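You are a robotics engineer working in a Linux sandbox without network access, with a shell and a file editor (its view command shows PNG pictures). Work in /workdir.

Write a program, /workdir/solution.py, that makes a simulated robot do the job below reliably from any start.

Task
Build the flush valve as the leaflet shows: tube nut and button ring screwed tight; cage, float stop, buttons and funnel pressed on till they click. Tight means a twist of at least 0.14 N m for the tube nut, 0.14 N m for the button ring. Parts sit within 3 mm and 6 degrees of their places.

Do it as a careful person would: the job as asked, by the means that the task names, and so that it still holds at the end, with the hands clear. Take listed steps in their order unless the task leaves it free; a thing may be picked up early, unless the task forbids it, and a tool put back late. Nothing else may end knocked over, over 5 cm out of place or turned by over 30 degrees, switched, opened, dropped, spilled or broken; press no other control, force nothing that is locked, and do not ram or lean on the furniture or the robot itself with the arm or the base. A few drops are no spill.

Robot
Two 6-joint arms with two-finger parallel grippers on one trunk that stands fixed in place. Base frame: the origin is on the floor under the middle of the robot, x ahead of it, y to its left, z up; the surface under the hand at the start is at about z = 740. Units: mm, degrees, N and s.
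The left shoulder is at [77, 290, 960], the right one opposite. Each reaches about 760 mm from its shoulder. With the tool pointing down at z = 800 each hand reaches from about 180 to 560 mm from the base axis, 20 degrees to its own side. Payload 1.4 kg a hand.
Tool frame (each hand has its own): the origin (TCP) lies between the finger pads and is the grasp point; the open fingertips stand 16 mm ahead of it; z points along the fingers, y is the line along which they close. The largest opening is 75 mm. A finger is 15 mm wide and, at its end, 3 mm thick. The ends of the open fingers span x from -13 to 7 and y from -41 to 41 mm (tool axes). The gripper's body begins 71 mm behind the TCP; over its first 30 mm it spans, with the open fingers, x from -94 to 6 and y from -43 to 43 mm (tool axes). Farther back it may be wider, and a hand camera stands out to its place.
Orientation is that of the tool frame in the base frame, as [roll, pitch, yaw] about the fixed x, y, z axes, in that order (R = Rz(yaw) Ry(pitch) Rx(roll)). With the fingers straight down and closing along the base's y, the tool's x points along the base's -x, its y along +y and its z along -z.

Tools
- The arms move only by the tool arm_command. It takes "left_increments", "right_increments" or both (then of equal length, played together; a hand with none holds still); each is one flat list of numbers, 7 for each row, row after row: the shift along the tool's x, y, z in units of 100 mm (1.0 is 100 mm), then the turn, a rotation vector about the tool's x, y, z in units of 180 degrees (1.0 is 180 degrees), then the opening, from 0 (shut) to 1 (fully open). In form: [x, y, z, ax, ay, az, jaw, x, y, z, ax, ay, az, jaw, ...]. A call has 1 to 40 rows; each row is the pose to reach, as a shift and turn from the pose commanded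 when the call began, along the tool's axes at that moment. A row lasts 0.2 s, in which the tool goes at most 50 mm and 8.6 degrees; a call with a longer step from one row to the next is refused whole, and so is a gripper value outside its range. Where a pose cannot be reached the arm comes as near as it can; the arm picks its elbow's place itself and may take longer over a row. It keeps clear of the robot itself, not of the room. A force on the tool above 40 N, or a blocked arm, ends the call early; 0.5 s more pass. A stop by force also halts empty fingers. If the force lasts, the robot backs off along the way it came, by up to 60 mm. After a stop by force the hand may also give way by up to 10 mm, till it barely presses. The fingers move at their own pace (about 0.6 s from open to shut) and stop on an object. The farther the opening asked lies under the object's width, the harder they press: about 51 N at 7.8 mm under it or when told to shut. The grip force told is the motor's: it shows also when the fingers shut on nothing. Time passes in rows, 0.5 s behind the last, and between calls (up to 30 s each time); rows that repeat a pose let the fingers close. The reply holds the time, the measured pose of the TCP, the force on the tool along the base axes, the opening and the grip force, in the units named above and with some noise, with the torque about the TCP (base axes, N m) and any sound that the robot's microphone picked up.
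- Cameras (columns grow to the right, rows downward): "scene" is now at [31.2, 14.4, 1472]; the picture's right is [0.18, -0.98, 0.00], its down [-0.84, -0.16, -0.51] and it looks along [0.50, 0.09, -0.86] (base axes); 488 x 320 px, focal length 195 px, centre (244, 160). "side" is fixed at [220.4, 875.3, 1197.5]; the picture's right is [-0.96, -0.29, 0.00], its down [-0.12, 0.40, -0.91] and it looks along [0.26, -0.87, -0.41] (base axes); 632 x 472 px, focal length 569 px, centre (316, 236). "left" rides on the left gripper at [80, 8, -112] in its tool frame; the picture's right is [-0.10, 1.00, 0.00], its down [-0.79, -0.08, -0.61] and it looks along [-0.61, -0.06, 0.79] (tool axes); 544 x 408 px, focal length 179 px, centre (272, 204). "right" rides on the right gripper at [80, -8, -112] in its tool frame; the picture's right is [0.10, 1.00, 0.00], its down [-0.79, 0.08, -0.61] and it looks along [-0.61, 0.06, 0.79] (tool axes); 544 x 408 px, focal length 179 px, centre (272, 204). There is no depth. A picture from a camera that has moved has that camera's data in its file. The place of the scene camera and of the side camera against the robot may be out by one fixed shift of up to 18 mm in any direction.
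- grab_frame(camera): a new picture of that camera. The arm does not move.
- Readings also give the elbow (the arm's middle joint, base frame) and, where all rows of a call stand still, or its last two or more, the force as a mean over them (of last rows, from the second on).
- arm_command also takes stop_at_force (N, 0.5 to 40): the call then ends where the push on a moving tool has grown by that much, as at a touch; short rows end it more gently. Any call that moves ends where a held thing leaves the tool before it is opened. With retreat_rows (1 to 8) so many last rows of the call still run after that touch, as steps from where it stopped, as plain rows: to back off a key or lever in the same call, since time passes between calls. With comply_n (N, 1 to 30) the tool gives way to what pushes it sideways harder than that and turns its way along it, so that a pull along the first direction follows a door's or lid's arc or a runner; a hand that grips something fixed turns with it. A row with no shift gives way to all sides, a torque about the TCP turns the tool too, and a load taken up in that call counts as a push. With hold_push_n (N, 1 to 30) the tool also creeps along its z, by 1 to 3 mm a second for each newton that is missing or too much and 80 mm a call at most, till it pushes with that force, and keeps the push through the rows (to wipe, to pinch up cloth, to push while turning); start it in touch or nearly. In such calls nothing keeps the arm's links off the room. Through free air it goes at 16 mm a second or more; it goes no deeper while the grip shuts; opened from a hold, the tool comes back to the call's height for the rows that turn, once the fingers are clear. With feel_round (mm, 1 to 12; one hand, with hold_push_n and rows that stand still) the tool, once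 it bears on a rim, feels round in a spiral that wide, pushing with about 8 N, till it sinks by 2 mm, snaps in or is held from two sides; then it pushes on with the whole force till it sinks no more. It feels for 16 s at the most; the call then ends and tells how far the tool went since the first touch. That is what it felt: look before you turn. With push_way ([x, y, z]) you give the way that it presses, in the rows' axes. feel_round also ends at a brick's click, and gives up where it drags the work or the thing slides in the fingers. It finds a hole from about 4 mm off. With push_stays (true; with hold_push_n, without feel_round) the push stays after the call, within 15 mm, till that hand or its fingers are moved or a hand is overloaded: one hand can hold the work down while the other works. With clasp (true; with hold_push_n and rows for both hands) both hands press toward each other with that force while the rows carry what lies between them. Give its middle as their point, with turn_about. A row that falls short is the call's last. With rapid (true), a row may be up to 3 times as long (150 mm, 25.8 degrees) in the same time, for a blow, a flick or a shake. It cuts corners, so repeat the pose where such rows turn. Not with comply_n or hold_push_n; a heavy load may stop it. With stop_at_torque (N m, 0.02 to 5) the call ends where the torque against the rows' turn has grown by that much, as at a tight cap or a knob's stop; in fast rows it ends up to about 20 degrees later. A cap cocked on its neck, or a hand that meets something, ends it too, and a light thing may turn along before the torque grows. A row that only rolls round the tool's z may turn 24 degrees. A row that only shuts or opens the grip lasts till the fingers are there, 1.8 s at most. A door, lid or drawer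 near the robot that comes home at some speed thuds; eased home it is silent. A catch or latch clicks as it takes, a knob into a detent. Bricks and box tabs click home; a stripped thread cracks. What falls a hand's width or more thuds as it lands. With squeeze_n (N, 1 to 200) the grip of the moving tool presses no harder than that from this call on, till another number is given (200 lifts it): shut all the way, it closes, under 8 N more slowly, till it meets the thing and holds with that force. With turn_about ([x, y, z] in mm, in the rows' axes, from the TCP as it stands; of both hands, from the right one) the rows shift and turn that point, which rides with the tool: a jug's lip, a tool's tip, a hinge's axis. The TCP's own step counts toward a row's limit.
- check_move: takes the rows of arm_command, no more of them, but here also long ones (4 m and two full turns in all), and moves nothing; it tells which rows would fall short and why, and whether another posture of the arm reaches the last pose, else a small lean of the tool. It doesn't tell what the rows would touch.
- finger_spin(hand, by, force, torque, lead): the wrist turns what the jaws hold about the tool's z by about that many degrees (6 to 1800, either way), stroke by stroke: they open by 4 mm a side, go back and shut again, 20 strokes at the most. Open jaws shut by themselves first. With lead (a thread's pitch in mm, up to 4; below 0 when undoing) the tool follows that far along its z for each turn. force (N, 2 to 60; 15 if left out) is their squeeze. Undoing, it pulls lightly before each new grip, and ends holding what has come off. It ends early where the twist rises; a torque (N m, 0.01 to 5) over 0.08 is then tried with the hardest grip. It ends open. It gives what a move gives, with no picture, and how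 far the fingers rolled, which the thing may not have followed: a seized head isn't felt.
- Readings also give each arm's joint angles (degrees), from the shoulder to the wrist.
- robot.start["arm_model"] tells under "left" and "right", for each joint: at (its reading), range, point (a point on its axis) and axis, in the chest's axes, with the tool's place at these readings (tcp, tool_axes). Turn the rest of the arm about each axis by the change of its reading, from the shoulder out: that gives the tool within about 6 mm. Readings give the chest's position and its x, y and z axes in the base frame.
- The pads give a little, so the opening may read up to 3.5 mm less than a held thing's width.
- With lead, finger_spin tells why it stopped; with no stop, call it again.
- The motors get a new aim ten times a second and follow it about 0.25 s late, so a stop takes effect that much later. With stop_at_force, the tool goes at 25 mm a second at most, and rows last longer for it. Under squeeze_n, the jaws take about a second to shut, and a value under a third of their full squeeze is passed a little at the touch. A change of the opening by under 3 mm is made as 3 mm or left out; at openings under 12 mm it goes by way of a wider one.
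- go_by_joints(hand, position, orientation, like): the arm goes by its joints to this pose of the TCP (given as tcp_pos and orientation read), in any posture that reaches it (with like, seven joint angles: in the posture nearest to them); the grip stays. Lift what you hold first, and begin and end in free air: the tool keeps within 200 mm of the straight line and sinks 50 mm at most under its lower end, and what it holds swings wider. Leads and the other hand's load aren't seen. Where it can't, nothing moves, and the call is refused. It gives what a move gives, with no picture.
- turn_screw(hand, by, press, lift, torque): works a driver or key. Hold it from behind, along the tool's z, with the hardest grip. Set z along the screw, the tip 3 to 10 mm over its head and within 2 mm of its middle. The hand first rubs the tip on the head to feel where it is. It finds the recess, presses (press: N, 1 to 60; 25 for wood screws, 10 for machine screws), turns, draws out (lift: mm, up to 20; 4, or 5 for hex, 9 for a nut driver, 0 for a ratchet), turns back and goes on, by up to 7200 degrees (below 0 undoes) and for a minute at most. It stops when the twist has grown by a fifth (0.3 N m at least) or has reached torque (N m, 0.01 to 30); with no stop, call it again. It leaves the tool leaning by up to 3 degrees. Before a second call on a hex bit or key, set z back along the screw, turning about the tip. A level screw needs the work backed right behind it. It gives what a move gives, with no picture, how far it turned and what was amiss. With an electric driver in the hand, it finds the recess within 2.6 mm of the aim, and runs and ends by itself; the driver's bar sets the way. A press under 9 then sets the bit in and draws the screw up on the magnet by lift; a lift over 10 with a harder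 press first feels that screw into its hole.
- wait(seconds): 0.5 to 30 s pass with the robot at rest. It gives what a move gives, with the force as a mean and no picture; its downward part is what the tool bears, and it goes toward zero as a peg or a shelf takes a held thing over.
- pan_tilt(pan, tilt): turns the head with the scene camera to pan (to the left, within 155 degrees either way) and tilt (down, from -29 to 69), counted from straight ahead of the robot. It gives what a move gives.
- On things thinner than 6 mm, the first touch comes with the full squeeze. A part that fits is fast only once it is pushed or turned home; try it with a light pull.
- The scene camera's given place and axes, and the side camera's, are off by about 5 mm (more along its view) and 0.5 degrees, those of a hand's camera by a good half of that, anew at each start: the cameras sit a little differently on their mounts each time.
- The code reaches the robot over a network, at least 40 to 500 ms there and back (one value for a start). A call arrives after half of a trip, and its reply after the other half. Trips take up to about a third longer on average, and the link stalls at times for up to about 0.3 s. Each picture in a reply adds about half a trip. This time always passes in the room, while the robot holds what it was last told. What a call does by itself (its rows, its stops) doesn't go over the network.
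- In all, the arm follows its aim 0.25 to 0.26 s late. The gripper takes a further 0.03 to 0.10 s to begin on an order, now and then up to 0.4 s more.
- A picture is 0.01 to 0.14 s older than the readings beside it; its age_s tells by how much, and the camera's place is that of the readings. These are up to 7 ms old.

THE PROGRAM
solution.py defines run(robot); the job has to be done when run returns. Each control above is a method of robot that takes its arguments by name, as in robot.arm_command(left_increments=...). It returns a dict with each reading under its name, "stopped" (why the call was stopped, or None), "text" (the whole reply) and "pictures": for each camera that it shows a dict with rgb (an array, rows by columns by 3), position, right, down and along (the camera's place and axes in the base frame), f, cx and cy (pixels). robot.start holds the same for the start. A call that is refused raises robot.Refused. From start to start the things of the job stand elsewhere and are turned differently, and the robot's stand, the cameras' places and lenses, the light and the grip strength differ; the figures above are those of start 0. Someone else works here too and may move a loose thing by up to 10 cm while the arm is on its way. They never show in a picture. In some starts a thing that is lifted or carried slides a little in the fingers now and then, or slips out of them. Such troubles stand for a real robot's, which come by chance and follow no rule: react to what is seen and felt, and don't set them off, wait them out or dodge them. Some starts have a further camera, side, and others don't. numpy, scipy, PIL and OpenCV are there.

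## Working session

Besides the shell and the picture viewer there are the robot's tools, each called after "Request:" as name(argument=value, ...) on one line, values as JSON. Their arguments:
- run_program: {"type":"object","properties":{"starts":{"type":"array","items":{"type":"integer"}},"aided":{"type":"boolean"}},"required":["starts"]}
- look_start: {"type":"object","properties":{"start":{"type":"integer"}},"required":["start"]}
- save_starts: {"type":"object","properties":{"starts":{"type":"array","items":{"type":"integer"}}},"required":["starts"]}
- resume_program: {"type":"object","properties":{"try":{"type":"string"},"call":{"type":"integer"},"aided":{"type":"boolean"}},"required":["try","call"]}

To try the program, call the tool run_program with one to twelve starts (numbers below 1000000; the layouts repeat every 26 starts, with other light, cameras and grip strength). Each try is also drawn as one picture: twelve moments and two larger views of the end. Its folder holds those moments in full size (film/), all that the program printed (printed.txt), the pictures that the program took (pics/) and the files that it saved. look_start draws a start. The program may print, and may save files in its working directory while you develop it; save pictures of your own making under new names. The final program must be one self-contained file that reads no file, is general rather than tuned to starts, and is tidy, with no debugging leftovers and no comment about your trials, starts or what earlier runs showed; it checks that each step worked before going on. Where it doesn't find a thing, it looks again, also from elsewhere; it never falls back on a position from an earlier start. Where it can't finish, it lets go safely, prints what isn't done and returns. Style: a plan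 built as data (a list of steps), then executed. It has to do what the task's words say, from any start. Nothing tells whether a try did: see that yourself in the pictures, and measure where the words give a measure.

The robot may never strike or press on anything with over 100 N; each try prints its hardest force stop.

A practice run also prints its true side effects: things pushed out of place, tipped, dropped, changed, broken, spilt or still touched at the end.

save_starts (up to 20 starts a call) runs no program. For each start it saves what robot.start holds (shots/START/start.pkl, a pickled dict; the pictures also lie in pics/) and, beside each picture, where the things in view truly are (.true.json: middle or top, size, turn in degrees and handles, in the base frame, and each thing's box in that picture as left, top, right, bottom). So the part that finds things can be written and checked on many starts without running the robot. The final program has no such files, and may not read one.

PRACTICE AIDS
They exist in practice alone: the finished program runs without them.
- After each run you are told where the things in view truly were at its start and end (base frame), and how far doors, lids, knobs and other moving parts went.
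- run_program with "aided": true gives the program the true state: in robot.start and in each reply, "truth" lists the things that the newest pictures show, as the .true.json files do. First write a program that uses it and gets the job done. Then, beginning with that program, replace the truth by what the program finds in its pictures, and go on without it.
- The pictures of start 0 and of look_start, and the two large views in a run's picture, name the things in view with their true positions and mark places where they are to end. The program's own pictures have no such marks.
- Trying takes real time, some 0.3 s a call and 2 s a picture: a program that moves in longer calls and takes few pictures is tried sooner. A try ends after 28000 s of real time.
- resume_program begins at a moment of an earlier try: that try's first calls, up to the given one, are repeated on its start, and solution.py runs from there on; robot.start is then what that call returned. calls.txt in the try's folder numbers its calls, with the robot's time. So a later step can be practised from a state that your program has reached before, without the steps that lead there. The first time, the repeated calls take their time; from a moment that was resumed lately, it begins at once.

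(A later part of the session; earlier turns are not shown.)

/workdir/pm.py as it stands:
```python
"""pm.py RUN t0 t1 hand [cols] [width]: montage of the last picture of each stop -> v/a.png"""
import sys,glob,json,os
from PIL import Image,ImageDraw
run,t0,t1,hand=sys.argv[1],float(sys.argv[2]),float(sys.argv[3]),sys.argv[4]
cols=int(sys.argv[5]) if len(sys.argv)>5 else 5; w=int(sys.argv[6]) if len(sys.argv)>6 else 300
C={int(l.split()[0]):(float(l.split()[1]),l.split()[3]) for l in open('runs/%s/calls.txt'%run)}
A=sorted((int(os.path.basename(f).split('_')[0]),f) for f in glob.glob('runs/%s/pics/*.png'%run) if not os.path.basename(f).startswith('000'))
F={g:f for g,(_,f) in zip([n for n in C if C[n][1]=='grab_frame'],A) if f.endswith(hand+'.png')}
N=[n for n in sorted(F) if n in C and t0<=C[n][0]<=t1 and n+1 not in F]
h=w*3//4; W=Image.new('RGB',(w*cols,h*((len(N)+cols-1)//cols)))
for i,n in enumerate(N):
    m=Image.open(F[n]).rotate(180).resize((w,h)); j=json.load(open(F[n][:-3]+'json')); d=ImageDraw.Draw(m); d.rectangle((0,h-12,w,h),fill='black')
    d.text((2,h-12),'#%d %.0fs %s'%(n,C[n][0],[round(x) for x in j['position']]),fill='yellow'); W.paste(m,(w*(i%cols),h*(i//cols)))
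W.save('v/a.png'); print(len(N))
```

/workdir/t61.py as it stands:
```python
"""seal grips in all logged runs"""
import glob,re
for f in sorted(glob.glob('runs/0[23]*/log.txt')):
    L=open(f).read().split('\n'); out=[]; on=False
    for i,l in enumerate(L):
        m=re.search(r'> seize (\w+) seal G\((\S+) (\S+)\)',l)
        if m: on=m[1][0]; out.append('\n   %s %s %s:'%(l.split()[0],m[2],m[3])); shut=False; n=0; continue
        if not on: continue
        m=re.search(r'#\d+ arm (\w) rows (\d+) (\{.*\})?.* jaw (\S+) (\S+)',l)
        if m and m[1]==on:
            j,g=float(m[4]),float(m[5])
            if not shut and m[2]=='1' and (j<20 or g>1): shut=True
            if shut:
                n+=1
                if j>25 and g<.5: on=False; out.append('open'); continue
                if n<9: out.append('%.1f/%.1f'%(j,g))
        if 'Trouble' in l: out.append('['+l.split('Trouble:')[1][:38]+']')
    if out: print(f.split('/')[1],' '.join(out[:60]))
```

```bash
cd /workdir && sed -i "s/if 'Trouble' in l/if 'Trouble:' in l/" t61.py; python3 t61.py | grep -A200 029_start52 | cut -c1-150
```

```text
029_start52 
   42.2 h10 l0: 17.9/7.1 17.9/8.4 17.9/7.9 17.9/7.5 17.9/7.6 17.9/8.3 open 
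   638.1 h10 l-30: 17.0/0.8 17.0/0.6 17.0/0.8 17.0/0.2 17.0/0.9 17.0/0.4 17.0/1.0 17.0/2.1 open
029_start53 
   673.1 h10 l-15: 16.3/0.4 16.6/1.6 16.3/0.0 0.0/27.0 [ the seal has slipped out of the finge] 17.0/0.1 0.0/33.2 0.0/33.4 open
029_start54 
   576.4 h10 l-15: 16.6/55.7 16.6/56.6 16.6/55.8 16.6/55.4 16.6/56.1 16.6/56.1 16.6/56.0 16.6/56.1 open
029_start55 
   583.6 h10 l-15: 17.9/11.0 17.9/11.1 17.9/11.5 17.9/11.2 17.9/11.6 17.9/11.3 17.9/11.0 17.9/11.6 open
029_start57 
   597.6 h10 l-30: 17.8/11.9 17.8/11.3 17.8/11.9 17.8/12.3 17.8/11.7 17.8/11.6 18.1/13.6 18.1/13.9 open
029_start58 
   614.9 h10 l-15: 17.1/0.7 17.1/0.4 17.1/1.1 17.1/0.6 17.1/1.9 16.5/50.1 16.5/50.3 16.5/50.4 open
029_start61 
   528.0 h10 l40: [ the seal is not where it was] 
   550.7 h10 l45: 16.6/1.4 16.6/1.8 16.6/1.3 16.6/1.4 16.6/0.0 16.6/0.9 open 
   580.4 h10 l-15: 17.0/0.9 17.0/1.3 17.0/1.1 17.0/0.6 17.0/1.5 17.0/0.4 18.2/8.0 18.2/8.1 open
030_start62 
   683.8 h10 l-15: 18.0/13.3 18.0/12.9 18.0/12.8 18.0/13.8 18.0/13.3 18.0/12.9 18.0/13.2 18.0/12.7 open
030_start63 
   661.9 h10 l-15: 18.0/15.8 18.0/16.0 open 
   722.6 h1.9 l-105: [ the seal is not where it was] 
   761.2 h1.9 l-105: [ the seal is not where it was] 
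   817.4 h1.9 l-105: [ the seal is not where it was] 
   850.5 h1.9 l-105: [ the seal is not where it was] 
   891.6 h1.9 l-105: [ the seal is not where it was] 
   938.6 h1.9 l-120: 0.0/42.3 0.0/42.1 [ the fingers missed the seal] 0.0/42.3 0.0/42.3 open
030_start65 
   646.0 h10 l-15: 18.3/14.6 18.3/14.5 open 
   691.2 h10 l-20: 18.0/13.9 18.0/13.7 18.0/13.8 18.0/13.4 18.0/13.8 18.0/13.6 18.0/14.2 18.0/13.9 open
030_start67 
   51.9 h10 l0: 17.4/14.8 17.4/14.7 open
030_start68 
   79.9 h10 l0: 18.0/20.9 18.0/20.9 18.0/21.6 18.0/21.2 18.0/20.9 18.0/20.6 open 
   658.3 h10 l-15: 17.6/14.4 17.6/14.1 17.6/14.3 17.6/14.0 17.6/14.1 17.6/13.6 17.1/11.9 17.1/12.2 open
030_start69 
   807.4 h10 l-30: 17.8/10.8 17.8/11.4 open 
   846.5 h10 l30: 17.8/12.0 17.8/12.1 17.8/11.9 17.8/11.6 18.1/14.1 18.1/14.2 18.1/14.3 18.1/14.9 open
032_start56 
   44.9 h10 l0: 17.8/13.4 17.8/14.1 17.8/13.4 17.8/14.3 17.8/13.5 17.8/13.7 open 
   619.5 h10 l-15: 16.5/0.9 16.5/0.9 16.5/0.4 16.5/0.4 16.2/0.1 0.0/23.8 [ the seal has slipped out of the finge] 15.9/0.0 0.0/0.1 open 
   682.9 h10 l-15: 18.1/10.4 18.1/10.7 18.1/10.5 open
032_start70 
   646.0 h10 l30: 16.0/1.1 16.0/1.1 16.0/1.1 16.0/1.1 16.0/0.7 17.2/6.7 17.2/7.3 17.2/7.0 open
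032_start72 
   726.1 h10 l-20: 17.2/7.0 17.2/6.7 17.2/6.9 17.2/6.6 17.2/6.7 17.2/6.7 18.0/16.1 18.0/16.3 open
032_start73 
   612.7 h10 l-15: 16.2/1.5 16.3/1.7 16.0/0.0 0.0/32.5 [ the seal has slipped out of the finge] 16.0/0.1 0.0/31.2 0.0/30.6 open 
   696.3 h10 l30: 17.9/14.9 17.9/14.4 17.9/15.0 17.9/15.4 17.9/15.1 18.0/15.4 18.0/15.5 18.0/16.1 open
032_start75 
   724.0 h10 l45: 16.0/1.0 16.3/1.9 16.0/1.0 16.0/1.2 16.0/0.3 16.0/0.3 open 
   768.8 h10 l-15: 18.2/11.2 18.2/11.5 18.2/14.0 18.2/13.7 18.2/14.0 18.2/13.7 18.2/14.1 18.2/14.3 open
032_start89 
   568.8 h10 l-15: 17.9/15.6 17.9/15.8 17.9/15.2 17.9/15.8 17.9/16.0 17.9/15.8 17.9/16.4 17.9/15.8 open
032_start90 
   701.7 h10 l0: 18.0/11.0 18.0/11.7 18.0/11.5 18.0/11.9 18.0/11.7 18.0/11.6 open 
   744.2 h10 l-15: 18.1/14.0 18.1/14.1 18.1/14.1 18.1/13.9 18.1/13.7 18.1/14.2 18.1/13.6 18.1/14.1 open
033_start59 
   690.4 h10 l-15: 17.2/6.3 17.2/6.4 17.2/6.5 17.2/6.6 17.7/18.6 17.9/18.3 17.9/19.1 17.9/18.2 open
033_start60 
   47.4 h10 l0: 17.4/11.9 17.4/11.5 17.4/11.4 17.4/11.7 17.4/11.6 17.4/11.5 open 
   708.8 h10 l-15: 17.3/7.6 17.3/7.2 17.3/7.8 17.3/7.7 17.3/8.3 17.3/7.2 17.3/7.8 17.3/7.9 open
033_start66 
   812.2 h10 l0: 17.0/14.8 17.0/14.4 17.0/14.6 17.0/14.4 17.0/14.8 17.0/14.4 open 
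   852.4 h10 l-30: 17.7/11.1 17.7/10.8 17.7/10.4 17.7/10.8 17.7/10.3 17.7/10.7 17.7/10.2 17.7/10.6 open
033_start71 
   91.9 h10 l0: 17.8/16.4 17.8/16.4 17.8/16.6 17.8/16.6 17.8/17.2 17.8/16.8 open 
   694.2 h10 l-15: 16.3/1.0 16.3/0.4 open 
   712.5 h10 l-15: 17.1/12.4 17.1/12.2 17.1/11.6 17.1/12.0 17.1/11.7 17.1/11.9 17.1/11.5 17.1/12.8 open
033_start74 
   490.1 h10 l-15: 18.0/14.2 18.0/13.7 18.0/14.7 18.0/14.3 18.0/13.5 18.0/14.1 18.0/13.9 18.0/14.6 open
033_start76 
   44.7 h10 l0: 16.7/1.4 16.7/0.9 open 
   90.6 h10 l0: 17.0/11.9 17.0/11.9 17.0/12.5 17.0/12.3 17.0/12.4 17.0/12.4 open 
   569.6 h10 l-15: 17.7/11.0 17.7/11.2 17.7/11.4 17.7/11.1 17.7/11.1 18.0/18.1 18.0/18.3 18.0/18.3 open
033_start77 
   641.0 h10 l-15: 16.0/0.7 16.0/1.1 open 
   664.8 h10 l-15: 17.8/10.9 17.8/11.6 17.8/10.9 17.8/10.9 17.8/11.6 17.8/11.2 17.8/11.4 17.8/11.3 open
037_start112 
   79.2 h10 l0: 16.5/4.1 16.5/4.0 16.5/4.4 16.5/3.8 16.5/3.4 16.5/3.6 open 
   741.9 h10 l-15: 17.8/20.3 17.8/19.6 17.8/20.2 17.8/20.7 17.8/20.1 17.8/20.1 17.8/19.8 17.8/20.3 open
037_start114 
   803.8 h10 l-15: 17.2/9.1 17.2/8.8 17.2/9.5 17.2/9.2 17.2/8.5 18.1/14.0 18.1/13.6 18.1/13.6 open
037_start116 
   975.8 h10 l0: 16.2/1.9 16.2/1.5 open 
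   995.9 h10 l0: 17.1/12.0 17.1/12.0 17.1/11.6 17.1/12.4 17.1/12.5 17.1/12.5 open 
   1030.0 h10 l-15: 17.7/16.7 17.7/16.7 17.7/16.8 17.7/16.6 17.7/16.3 17.7/16.4 17.7/16.4 17.7/16.1 open
037_start117 
   584.8 h10 l-15: 18.2/14.1 18.2/14.2 open
038_start118 
   1111.6 h10 l30: 17.8/12.3 17.8/12.4 17.8/12.5 17.8/12.6 17.5/10.2 17.5/9.9 17.5/10.1 17.5/9.9 open
038_start119 
   39.0 h10 l0: 16.4/0.7 16.4/0.5 open 
   80.2 h10 l0: 17.2/11.0 17.2/11.2 open 
   100.6 h10 l20: 16.1/0.7 16.3/1.2 open 
   114.0 h10 l20: 17.3/6.8 17.3/6.9 17.3/6.9 17.3/6.8 17.3/6.8 17.3/7.0 open 
   743.4 h10 l-15: 16.2/1.8 16.2/2.1 16.2/1.5 16.2/1.8 16.2/2.1 17.2/7.5 17.3/8.2 17.3/8.2 open
038_start120 
   79.9 h10 l0: 16.3/0.8 16.3/1.6 open 
   101.5 h10 l0: 17.9/15.0 17.9/15.2 17.9/15.0 17.9/15.3 17.9/15.1 17.9/15.3 open 
   642.8 h10 l-15: 17.5/6.3 17.5/6.6 17.5/6.7 17.5/7.0 17.5/6.5 17.5/6.7 17.5/6.5 17.5/6.6 open
038_start121 
   795.5 h10 l-20: 17.7/9.8 17.7/9.8 open
038_start122 
   630.4 h10 l25: 16.5/3.0 16.5/2.6 16.5/2.8 16.5/2.3 16.5/2.9 16.2/0.9 [ stopped in row 7 (left hand): the hel] 16.2/0.7 16.2/0.4 open 
   692.8 h10 l-15: 17.8/8.7 17.8/8.8 17.8/9.0 open
038_start123 
   88.1 h10 l0: 17.6/14.9 17.6/15.3 open 
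   775.0 h10 l-15: 16.0/1.6 16.3/2.4 16.0/0.1 0.0/0.2 [ the seal has slipped out of the finge] 16.0/0.1 0.0/0.0 0.0/0.1 open 
   858.6 h1.9 l160: 22.4/32.3 [ the fingers missed the seal] 22.4/32.7 22.4/32.4 open 
   904.8 h1.9 l160: 22.4/33.0 [ the fingers missed the seal] 22.4/32.5 22.4/32.9 open 
   933.1 h1.9 l160: 22.4/32.2 [ the fingers missed the seal] 22.4/33.1 22.4/32.7 open 
   1082.5 h1.9 l160: 22.4/33.4 [ the fingers missed the seal] 22.4/33.2 22.4/33.0 open 
   1116.6 h1.9 l160: 22.4/32.9 [ the fingers missed the seal] 22.1/33.3 22.1/32.3 open 
   1149.1 h1.9 l160: 22.4/32.8 [ the fingers missed the seal] 22.1/32.0 22.1/31.6 open 
   1180.2 h1.9 l160: 22.4/32.7 [ the fingers missed the seal] 22.4/31.7 22.4/31.9 open 
   1210.1 h1.9 l160: 22.1/33.4 [ the fingers missed the seal] 22.1/33.2
038_start124 
   793.0 h10 l-30: 16.2/1.0 16.2/1.4 16.0/0.0 0.0/32.5 [ the seal has slipped out of the finge] 16.0/0.1 0.0/0.1 0.0/0.0 open
```

```bash
cd /workdir && cat src/g_scene.py
```

```text
# ---------------------------------------------------------------- the scene

def best_first(merit):
    order = np.argsort(-merit, axis=None)
    return order[np.isfinite(merit.flat[order])]


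class Scene:
    """What stands where, and the moves and views that this leaves free."""

    def __init__(self, robot):
        self.robot = robot
        self.belief = Belief([*SHAPES, *MARKS, 'left camera', 'right camera', 'head'])
        self.arms = Arms(robot, self.belief)
        self.fixtures, self.table, self.leaflet, self.site = [], None, None, None
        self.held = {}          # hand: the part that it grips, and the grasp
        self.random = np.random.default_rng(0)
        self.mounts = {hand: inv(self.arms.read_pose(hand)) @ Picture(robot.start['pictures'][hand]).stated
                       for hand in SIDE}
        for hand, mount in self.mounts.items():
            self.belief.put(hand + ' camera', hand, mount, spread([2, 2, 5], 0.3), mount)
        for name in MARKS:
            self.belief.put(name, 'cover', np.eye(4), np.zeros(6))

    def parts(self):
        return [name for name in SHAPES if name in self.belief]

    def root(self, name):
        """The hand that carries a part, or None."""
        while name not in (None, *SIDE):
            name = self.belief.parent[name]
        return name

    def arm_solids(self, hand, q, opening=None):
        """The solids of an arm and their poses at the readings q; with an opening given, of the empty hand."""
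        belief = self.belief
        frames = [belief.base(hand) @ T for T in links(hand, q + belief.bend(hand, q))]
        held = [(SHAPES[name], frames[-1] @ inv(belief[hand]) @ belief[name])
                for name in self.parts() if self.root(name) == hand and opening is None]
        solids = gripper(hand, opening or round(self.arms.opening(hand)))
        return [(solid, frames[-1]) for solid in solids] + held + [(solid, frames[k]) for k, solid in ARM_LINKS]

    def other_arm(self, hand):
        return self.arm_solids(OTHER[hand], self.arms.joints(OTHER[hand]))

    def standing(self, but=()):
        return self.fixtures + [(SHAPES[name], self.belief[name]) for name in self.parts()
                                if name not in but and not self.root(name)]

    def room(self, hand, q, obstacles, opening=None, arm=None):
        """The gap that the arm keeps at each of the readings q; arm is the other arm's solids.

        With an opening given the hand is at work, and its fingertips may come closer than the rest.
        """
        solids, least = self.arm_solids(hand, q, opening), np.full(len(q), FAR)
        for k, (solid, poses) in enumerate(solids):
            near = obstacles + [(TRUNK, np.eye(4))] * (k < len(solids) - 2)
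            gaps = np.minimum(clearance(solid, poses, near), headroom(solid, poses))
            least = np.minimum(least, 3 * gaps + 1.5 if opening and k == 0 else gaps)
            if arm:
                least = np.minimum(least, clearance(solid, poses, arm, ARM_MARGIN))
        return least

    def ease_of(self, hand, poses, obstacles, opening, rise=40, strict=True, push=0, arm=None):
        """How well the hand works at each pose, up to rise mm above it, and pushing down; -inf where it can't."""
        merit, flat = np.full(poses.shape[:-2], -np.inf), poses.reshape(-1, 4, 4)
        k = np.flatnonzero((flat[:, 2, 2] < 0.1) & (abs(flat[:, 2, 1]) < 0.55))
        q, raised = self.belief.reach(hand, flat[k]), self.belief.reach(hand, lifted(flat[k], rise))
        pressed = self.arms.pushing(hand, q, [0, 0, 12], push)
        margin = np.min([joint_margin(q), joint_margin(raised), joint_margin(pressed) + 4], axis=0)
        keep = (margin > (7 if strict else 1)) & (abs(q - raised).max(1) < 60)
        keep &= np.all([headroom(solid, flat[k]) > 0.5 for solid in gripper(hand, opening)], axis=0)
        k, margin = k[keep], margin[keep]
        gap = self.room(hand, q[keep], obstacles, opening, self.other_arm(hand) if self.busy(OTHER[hand]) else arm)
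        for solid, T in self.arm_solids(hand, pressed[keep], opening)[:-2] if push else ():
            gap = np.minimum(gap, clearance(solid, T, [(TRUNK, np.eye(4))], ARM_MARGIN))
        slant = ((180 - tilt(flat[k])) / 40) ** 2 + 4 * abs(flat[k, 2, 1])
        cost = 12 / gap.clip(0.5, 15) + 12 / margin.clip(1, 30) + slant
        merit.flat[k] = np.where(gap > (3 if strict else 0.5), -cost, -np.inf)
        return merit

    def grasp_merits(self, hand, name, T, spare, **needs):
        """Rates every grasp and heading for the part at T."""
        (every, clear), obstacles = grasps(name), self.standing([name])
        merit = np.full(clear.shape, -np.inf)
        for width in {g.width for g in every}:
            rows = [k for k, g in enumerate(every) if g.width == width and clear[k].any()]
            poses = T @ np.array([every[k].tool(HEADINGS) for k in rows])
            usable = clear[rows]
            rated = np.full(usable.shape, -np.inf)
            rated[usable] = self.ease_of(hand, poses[usable], obstacles, every[rows[0]].opening(spare), **needs)
            merit[rows] = rated
        return merit

    def route(self, hand, goal):
        """Joint stations that lead to the goal in free air, or None; it climbs from both ends till they join."""
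        belief, obstacles, arm = self.belief, self.standing(), self.other_arm(hand)
        ends = np.array([self.arms.joints(hand), goal])
        gaps, places = self.room(hand, ends, obstacles, arm=arm), belief.tool(hand, ends)[:, :3, 3]
        ceiling, known = max(places[:, 2].max() + 150, TABLE + 480), {}

        def free(a, b, margin):
            key = a.tobytes() + b.tobytes(), margin
            if key not in known:
                q = np.linspace(a, b, int(abs(b - a).max() / 2.5) + 3)
                track = belief.tool(hand, q)[:, :3, 3]
                wanted = np.minimum(margin, (gaps - 1.5 + margin / 150 * norm(track[:, None] - places, axis=2)).min(1))
                known[key] = track[:, 2].max() < ceiling and (self.room(hand, q, obstacles, arm=arm) >= wanted).all()
            return known[key]

        def climb(q, margin, jitter):
            chain = [q]
            for rise in (30, 50, 60, 70):
                T = belief.tool(hand, chain[-1])
                steps = np.r_[[belief.reach(hand, shift(z=rise) @ T)],
                              chain[-1] + self.random.normal(0, jitter, (40, 6))]
                steps = steps.clip(JOINT_MIN + 3, JOINT_MAX - 3)
                gain = (belief.tool(hand, steps)[:, 2, 3] - T[2, 3]).clip(None, rise)
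                merit = gain + 2 * self.room(hand, steps, obstacles, arm=arm) - norm(steps - chain[-1], axis=1) / 4
                chain += list(islice((q for q in steps[best_first(merit)[:6]] if free(chain[-1], q, margin)), 1))
            return chain

        if gaps[1] < 0:
            return None
        if free(*ends, 18):
            return [goal]
        for margin, jitter in ((18, 4), (18, 8), (18, 14), (14, 20), (12, 8), (12, 14), (10, 25), (10, 25)):
            out, back = (climb(q, margin, jitter) for q in ends)
            for i, j in sorted(np.ndindex(len(out), len(back)), key=sum):
                if free(out[i], back[j], margin):
                    way = out[:i + 1] + back[j::-1]
                    for k in range(len(way) - 2, 0, -1):
                        if free(way[k - 1], way[k + 1], margin):
                            del way[k]
                    return way[1:]
        return None

    def above(self, hand, T):
        """The lowest pose straight over T at which the hand has room to swing, open and shut, or else the roomiest."""
        poses = shift(z=np.arange(0, 200, 15)) @ T
        q = self.belief.reach(hand, poses)
        gaps = self.room(hand, q, self.standing(), arm=self.other_arm(hand))
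        passable = np.logical_and.accumulate((joint_margin(q) > 2) & (gaps > min(gaps[0] - 1.5, gaps[0] / 2)))
        if not self.busy(hand):
            gaps = np.minimum(gaps, clearance(MITTEN, poses, self.standing()) + 8)
        return poses[np.where(passable, gaps.clip(None, 14), -np.inf).argmax()]

    def travel(self, hand, T, opening=None, alone=False):
        """Takes the hand to T through free air; unless it goes alone, the other hand gets out of its way if need be."""
        arms, belief = self.arms, self.belief
        first = self.above(hand, belief[hand])
        if first[2, 3] > belief[hand][2, 3] + 1:
            arms.line(hand, first, mm=25, hold=0)
        if opening:
            if clearance(MITTEN, belief[hand][None], self.standing())[0] < 0:
                self.park(hand)
            arms.grip(hand, opening)
        last = self.above(hand, T)
        way = self.route(hand, belief.reach(hand, last))
        if way is None and not (alone or self.busy(OTHER[hand]) or self.parked(OTHER[hand])):
            self.travel(OTHER[hand], PARK[OTHER[hand]], alone=True)
            way = self.route(hand, belief.reach(hand, last))
        if way is None:
            raise NoWay('no free way for the %s hand' % hand)
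        arms.sweep(hand, way)
        if last[2, 3] > T[2, 3] + 1:
            arms.line(hand, T, mm=20)

    def busy(self, hand):
        return hand in self.held

    def parked(self, hand):
        return norm((self.belief[hand] - PARK[hand])[:3, 3]) < 50

    def park(self, hand):
        if not self.parked(hand) and not self.busy(hand):
            self.travel(hand, PARK[hand])

    def make_way(self, hand, poses, opening=None):
        """Parks the other hand if it is near where this one is going to work."""
        solids = self.arm_solids(hand, self.belief.reach(hand, np.array(poses)), opening)
        if min(clearance(solid, T, self.other_arm(hand), ARM_MARGIN).min() for solid, T in solids) < 18:
            self.park(OTHER[hand])

    def views(self, hand, point, merit, distances=(130, 170, 220), but=(), arm=None):
        """The poses from which the hand's camera sees the point, best first; merit rates the ways to the camera."""
        mount = self.belief.local[hand + ' camera']
        rays = np.array([(turn('y', -a) @ turn('x', b))[:3, 2]
                         for a, b in ((14, -28), (14, 28), (33, -38), (33, 38), (0, -40), (0, 40))])
        spots = mount[:3, 3] + np.multiply.outer(distances, rays).reshape(-1, 3)
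        heading, lean = np.mgrid[-180:180:15, -25:81:13].reshape(2, -1)
        poses = (shift(*point) @ down(heading, lean)[:, None] @ shift(*-spots.T)).reshape(-1, 4, 4)
        poses = np.r_[poses, [self.belief[hand]]]
        q = self.belief.reach(hand, poses)
        eyes, seen = carry(poses, mount[:3, 3]), carry(inv(poses @ mount), point)
        score = merit(unit(eyes - point)) - np.log(seen[:, 2].clip(1)) - norm(q - self.arms.joints(hand), axis=1) / 400
        score[-1] += 0.3 if (abs(seen[-1, :2]) / [0.9, 0.6] < seen[-1, 2]).all() else -np.inf
        keep = (joint_margin(q) > 6) & np.isfinite(score) & (abs(q[:, 0]) < 100)
        arm = self.other_arm(hand) if arm is None else arm
        for solid, T in self.standing(but) + arm[1:2]:
            if solid.distance(carry(inv(T), point)) > 0:
                keep[keep] = ~solid.hides(carry(inv(T), eyes[keep]), carry(inv(T), point))
        keep[-1] &= not any(solid.hides(mount[None, :3, 3], carry(inv(poses[-1]), point))[0]
                            for solid, _ in self.arm_solids(hand, q[-1])[:2])
        order = best_first(np.where(keep, score, -np.inf))
        for first in range(0, len(order), 60):
            batch = order[first:first + 60]
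            yield from poses[batch[self.room(hand, q[batch], self.standing(), arm=arm) > 15]][::4]

    def go_and_see(self, hand, point, merit, **options):
        """Takes the hand to the best view of the point that it can get to; tells whether there was one."""
        for T in islice(self.views(hand, point, merit, **options), 3):
            try:
                if norm(log(inv(T) @ self.belief[hand])) > 1e-3:
                    self.travel(hand, T)
                return True
            except NoWay:
                continue
        return False

    def frame(self, camera):
        return Picture(self.robot.grab_frame(camera=camera)['pictures'][camera])

    def shoot(self, hand):
        """A picture taken with the arm at rest; the camera's stated place tells where the arm has crept to."""
        for _ in range(4):
            picture, before = self.frame(hand), self.belief[hand]
            self.belief.read(hand, joints_for(hand, picture.stated @ inv(self.mounts[hand])))
            if norm((self.belief[hand] - before)[:3, 3]) < 0.7:
                break
        return picture

    def look(self, hand, *doubts):
        """Takes a picture and fits the belief to it; returns how well it bears out each part in view."""
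        return self.study(self.shoot(hand), hand, *doubts)

    def study(self, picture, hand, *doubts):
        """For doubts, each a part and a spread, it also tries whether these parts have moved by so much."""
        solids = {name: (SHAPES[name], COLOUR[name]) for name in self.parts()}
        solids.update(MARKS if 'cover' in solids else {})
        own, other = gripper(hand, round(self.arms.opening(hand)))[:2], self.other_arm(hand)
        other = other[:3] + other[-len(ARM_LINKS):]

        @lru_cache(maxsize=1)
        def placed(belief):
            return ({name: (SHAPES[name], belief[name]) for name in self.parts()},
                    [(solid, belief[hand]) for solid in own])

        def screens(belief, name):
            parts, fingers = placed(belief)
            return [v for n, v in parts.items() if n != ('cover' if name in MARKS else name)] + fingers + other

        prior = self.belief
        belief, rating = align(prior, picture, hand + ' camera', solids, screens)
        if len(rating) > 1 and mean_share(rating.values()) < 0.55:
            loose = prior.copy()
            loose.unsettle(hand)
            other_belief, second = align(loose, picture, hand + ' camera', solids, screens)
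            if mean_share(second.values()) > max(mean_share(rating.values()) + 0.12, 0.55):
                prior, belief, rating = loose, other_belief, second
        doubts = [doubt for doubt in doubts if doubt[0] in rating and rating[doubt[0]][1] < 0.7]
        if doubts:
            loose = prior.copy()
            for doubt in doubts:
                loose.loosen(*doubt)
            loose, second = align(loose, picture, hand + ' camera', solids, screens)
            if any(second[name][1] > max(rating[name][1] + 0.12, FAIR) for name, *_ in doubts if name in second):
                belief, rating = loose, second
        self.belief.become(belief)
        return rating

    def calibrate(self, hand, picture):
        """Fits the camera's place on the hand to the outline of the empty fingers."""
        fingers = {hand: (Fingers(self.arms.opening(hand)), 'dark')}
        belief, rating = align(self.belief, picture, hand + ' camera', fingers, lambda *_: [])
        if rating[hand][1] > 0.7:
            self.belief.become(belief)
        return rating[hand][1] > 0.7


PARK = {hand: shift(200, 450 * side, 1000) @ down(20 * side, 0) for hand, side in SIDE.items()}
```

```bash
cd /workdir && awk '$1>=905 && $1<=990' runs/038_start124/log.txt | grep -v -E 'look|moved|travel|park' | cut -c1-170 | head -50; cat t55.py; ls runs/038_start124
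```

```text
 906.0     #564 arm l rows 13  436.2 107.5 783.7 F -2 0 1 M 0.02 -0.01 0.00 jaw 0.0 26.2  
 907.6     #565 arm l rows 5  436.4 108.0 822.4 F 2 -1 -1 M 0.02 -0.02 0.02 jaw 0.0 26.4  
 907.6 > lose seal
 907.6 PRINT Trouble: no grasp brings the seal nearer to its place
 907.6 > free_hands seal
 911.7     #566 arm l rows 16  202.2 445.2 1004.5 F 2 0 1 M 0.02 -0.01 0.00 jaw 0.0 26.3  
 911.7 > search seal
 916.2     #567 arm l rows 19  385.6 -89.7 823.4 F -6 7 1 M -0.04 -0.01 -0.04 jaw 0.0 26.2  
 916.2   unsure seal:0.2
 918.4     #570 arm l rows 2  385.7 -88.5 837.2 F 3 -4 -1 M 0.04 0.02 -0.01 jaw 0.0 26.4  
 919.6     #571 arm l rows 3  396.0 -58.5 822.0 F -2 2 0 M -0.02 -0.03 0.02 jaw 0.0 26.5  
 919.6   unsure seal:0.6
 921.8     #573 arm l rows 2  396.6 -59.1 839.1 F 0 -1 -1 M 0.02 -0.04 0.02 jaw 0.0 26.2  
 925.2     #574 arm l rows 12  554.0 76.5 827.1 F 0 -1 1 M 0.00 0.05 0.00 jaw 0.0 26.0  
 925.2   unsure 
 925.2 FOUND seal T(416,90,757;yaw -36 tilt 146) trust 1.9 TRUE ([419.0, 92.0, 751.0], 147)
 925.2 < search None cpu 3.4
 925.2 > mount seal
 925.2 > fetch seal .
 925.2 > tumble seal
 934.6     #577 arm l rows 1 {'squeeze_n': 200} 553.7 76.6 826.7 F 0 -0 0 M 0.02 0.00 0.01 jaw 0.0 26.7  
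 938.6     #578 arm l rows 17  398.7 73.6 832.6 F 1 -1 1 M -0.05 0.03 -0.05 jaw 0.0 26.6  
 939.9     #579 arm l rows 3  398.0 69.9 824.9 F -2 1 1 M 0.01 -0.05 0.01 jaw 0.0 26.0  
 942.7     #583 arm l rows 7  395.3 67.5 783.5 F -0 0 0 M 0.00 0.03 -0.02 jaw 0.0 26.0  
 946.1     #584 arm l rows 14  435.9 107.7 783.5 F -3 -0 0 M 0.05 -0.01 0.00 jaw 0.0 26.2  
 947.7     #585 arm l rows 5  435.9 106.8 824.0 F 0 -0 -1 M 0.02 -0.01 0.00 jaw 0.0 26.6  
 947.7 > lose seal
 947.7 PRINT Trouble: no grasp brings the seal nearer to its place
 947.7 > free_hands seal
 952.5     #586 arm l rows 19  200.4 445.5 1003.8 F 0 -0 1 M 0.04 0.01 0.03 jaw 0.0 26.0  
 952.5 > survey
 953.6     #587 pan r rows 0 {'pan': 0, 'tilt': 58} 210.1 -455.8 1000.3 F -0 -1 -0 M 0.00 0.02 0.03 jaw 26.9 0.0  
 953.6 furniture (T(660,-100,740;yaw 0 tilt 0),T(767,-97,740;yaw 7 tilt 0),0.8022024)
 961.2     #589 arm l rows 17  290.4 466.9 1035.0 F 0 1 -0 M 0.00 0.04 0.00 jaw 0.0 26.6  
 963.3     #590 arm l rows 7  292.4 470.9 940.7 F 1 -1 0 M 0.00 0.04 0.01 jaw 0.0 26.1  
 965.0     #592 arm l rows 5  294.7 469.6 1028.1 F -5 -4 -4 M 0.09 -0.09 -0.04 jaw 0.0 26.1  
 971.0     #593 arm l rows 18  450.6 423.8 942.0 F 2 0 1 M 0.01 0.01 0.02 jaw 0.0 26.1  
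 974.0     #595 arm l rows 10  303.5 277.5 940.5 F 1 -0 1 M 0.00 0.03 -0.02 jaw 0.0 26.0  
 977.7     #597 arm l rows 12  473.5 252.0 937.9 F -2 -0 -1 M -0.05 -0.04 0.00 jaw 0.0 26.5  
 980.7     #599 arm l rows 10  447.7 61.2 939.6 F -0 0 0 M 0.02 -0.02 -0.04 jaw 0.0 26.8  
 984.1     #601 arm l rows 11  307.0 58.1 938.6 F 1 -2 1 M 0.00 -0.02 0.02 jaw 0.0 26.2  
"""t55.py RUN ck name: strokes in a checkpoint"""
from harness import *
run,ck,name=sys.argv[1:4]
class Refused(Exception): pass
class R: Refused=Refused; start=None
S=begin(R(),'runs/%s/ck_%s.pkl'%(run,ck)); B=S.belief; S.furnish()
if len(sys.argv)>4: B.local[name]=shift(float(sys.argv[4]))@B.local[name]
t=time.process_time(); L=sorted(S.strokes(name),key=lambda s:-s[0]); print(len(L),time.process_time()-t,carry(B[name],SHAPES[name].middle).round())
for w,h,a,b in L[:5]: print(round(w,1),h,short(a),carry(a,[2.5,0,16]).round(),(b-a)[:3,3].round())
calls.txt
ck_foot.pkl
ck_nut.pkl
ck_seal.pkl
ck_survey.pkl
ck_tube.pkl
film
film.png
log.txt
ov
pics
printed.txt
solution.py
tour.pkl
```

```bash
cd /workdir && python3 pm.py 038_start124 890 945 left 3 450; awk '$1>=880 && $1<=907' runs/038_start124/log.txt | grep  -E '#[0-9]+ arm' | cut -c1-150; awk '$1>=1075' runs/038_start124/log.txt | grep  -E '#[0-9]+ arm.* 7[5-9][0-9]\.. F|Trouble' | cut -c1-150
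```

```text
5
 885.7     #558 arm l rows 19  201.2 445.6 1007.4 F 1 0 1 M 0.04 -0.02 -0.01 jaw 50.1 0.1  
 894.9     #559 arm l rows 1 {'squeeze_n': 200} 200.9 445.7 1007.3 F 1 -0 0 M 0.06 0.02 0.04 jaw 0.0 26.1  
 899.3     #560 arm l rows 17  396.7 70.7 832.3 F -7 4 -1 M -0.10 0.02 -0.07 jaw 0.0 26.8  
 900.3     #561 arm l rows 2  396.9 69.1 824.9 F -6 3 1 M 0.03 0.03 0.04 jaw 0.0 26.4  
 902.7     #563 arm l rows 7  397.8 70.0 784.1 F -0 0 2 M 0.02 0.04 -0.02 jaw 0.0 26.5  
 906.0     #564 arm l rows 13  436.2 107.5 783.7 F -2 0 1 M 0.02 -0.01 0.00 jaw 0.0 26.2  
1080.8     #625 arm l rows 6  395.8 68.2 783.7 F -2 1 2 M 0.06 0.08 -0.08 jaw 0.0 26.3  
1084.2     #626 arm l rows 14  436.8 108.4 784.5 F 2 -1 -1 M 0.05 0.04 0.05 jaw 0.0 26.1  
1085.8 PRINT Trouble: no grasp brings the seal nearer to its place
1117.5     #640 arm l rows 6  401.1 72.7 783.7 F -0 0 0 M 0.02 0.00 0.00 jaw 0.0 26.4  
1120.8     #641 arm l rows 13  441.5 112.9 782.6 F -2 1 0 M 0.04 -0.06 0.03 jaw 0.0 26.2  
1122.4 PRINT Trouble: no grasp brings the seal nearer to its place
1153.6     #653 arm l rows 6  402.0 71.8 783.7 F -1 0 1 M 0.05 0.04 0.02 jaw 0.0 26.1  
1156.8     #654 arm l rows 13  440.7 113.1 784.9 F -2 0 0 M 0.04 -0.04 0.05 jaw 0.0 26.2  
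1158.5 PRINT Trouble: no grasp brings the seal nearer to its place
1193.3     #669 arm l rows 6  401.1 72.9 784.2 F -1 -0 1 M 0.03 0.00 0.03 jaw 0.0 25.7  
1196.7     #670 arm l rows 14  442.4 114.0 783.5 F 1 -1 2 M 0.02 0.07 0.06 jaw 0.0 26.5  
1198.4 PRINT Trouble: no grasp brings the seal nearer to its place
1232.2     #685 arm l rows 6  396.1 66.8 782.4 F 1 -0 0 M 0.03 0.02 -0.03 jaw 0.0 26.0  
1235.6     #686 arm l rows 14  436.3 106.9 784.8 F -2 0 1 M 0.01 -0.05 0.03 jaw 0.0 26.4  
1237.2 PRINT Trouble: no grasp brings the seal nearer to its place
```

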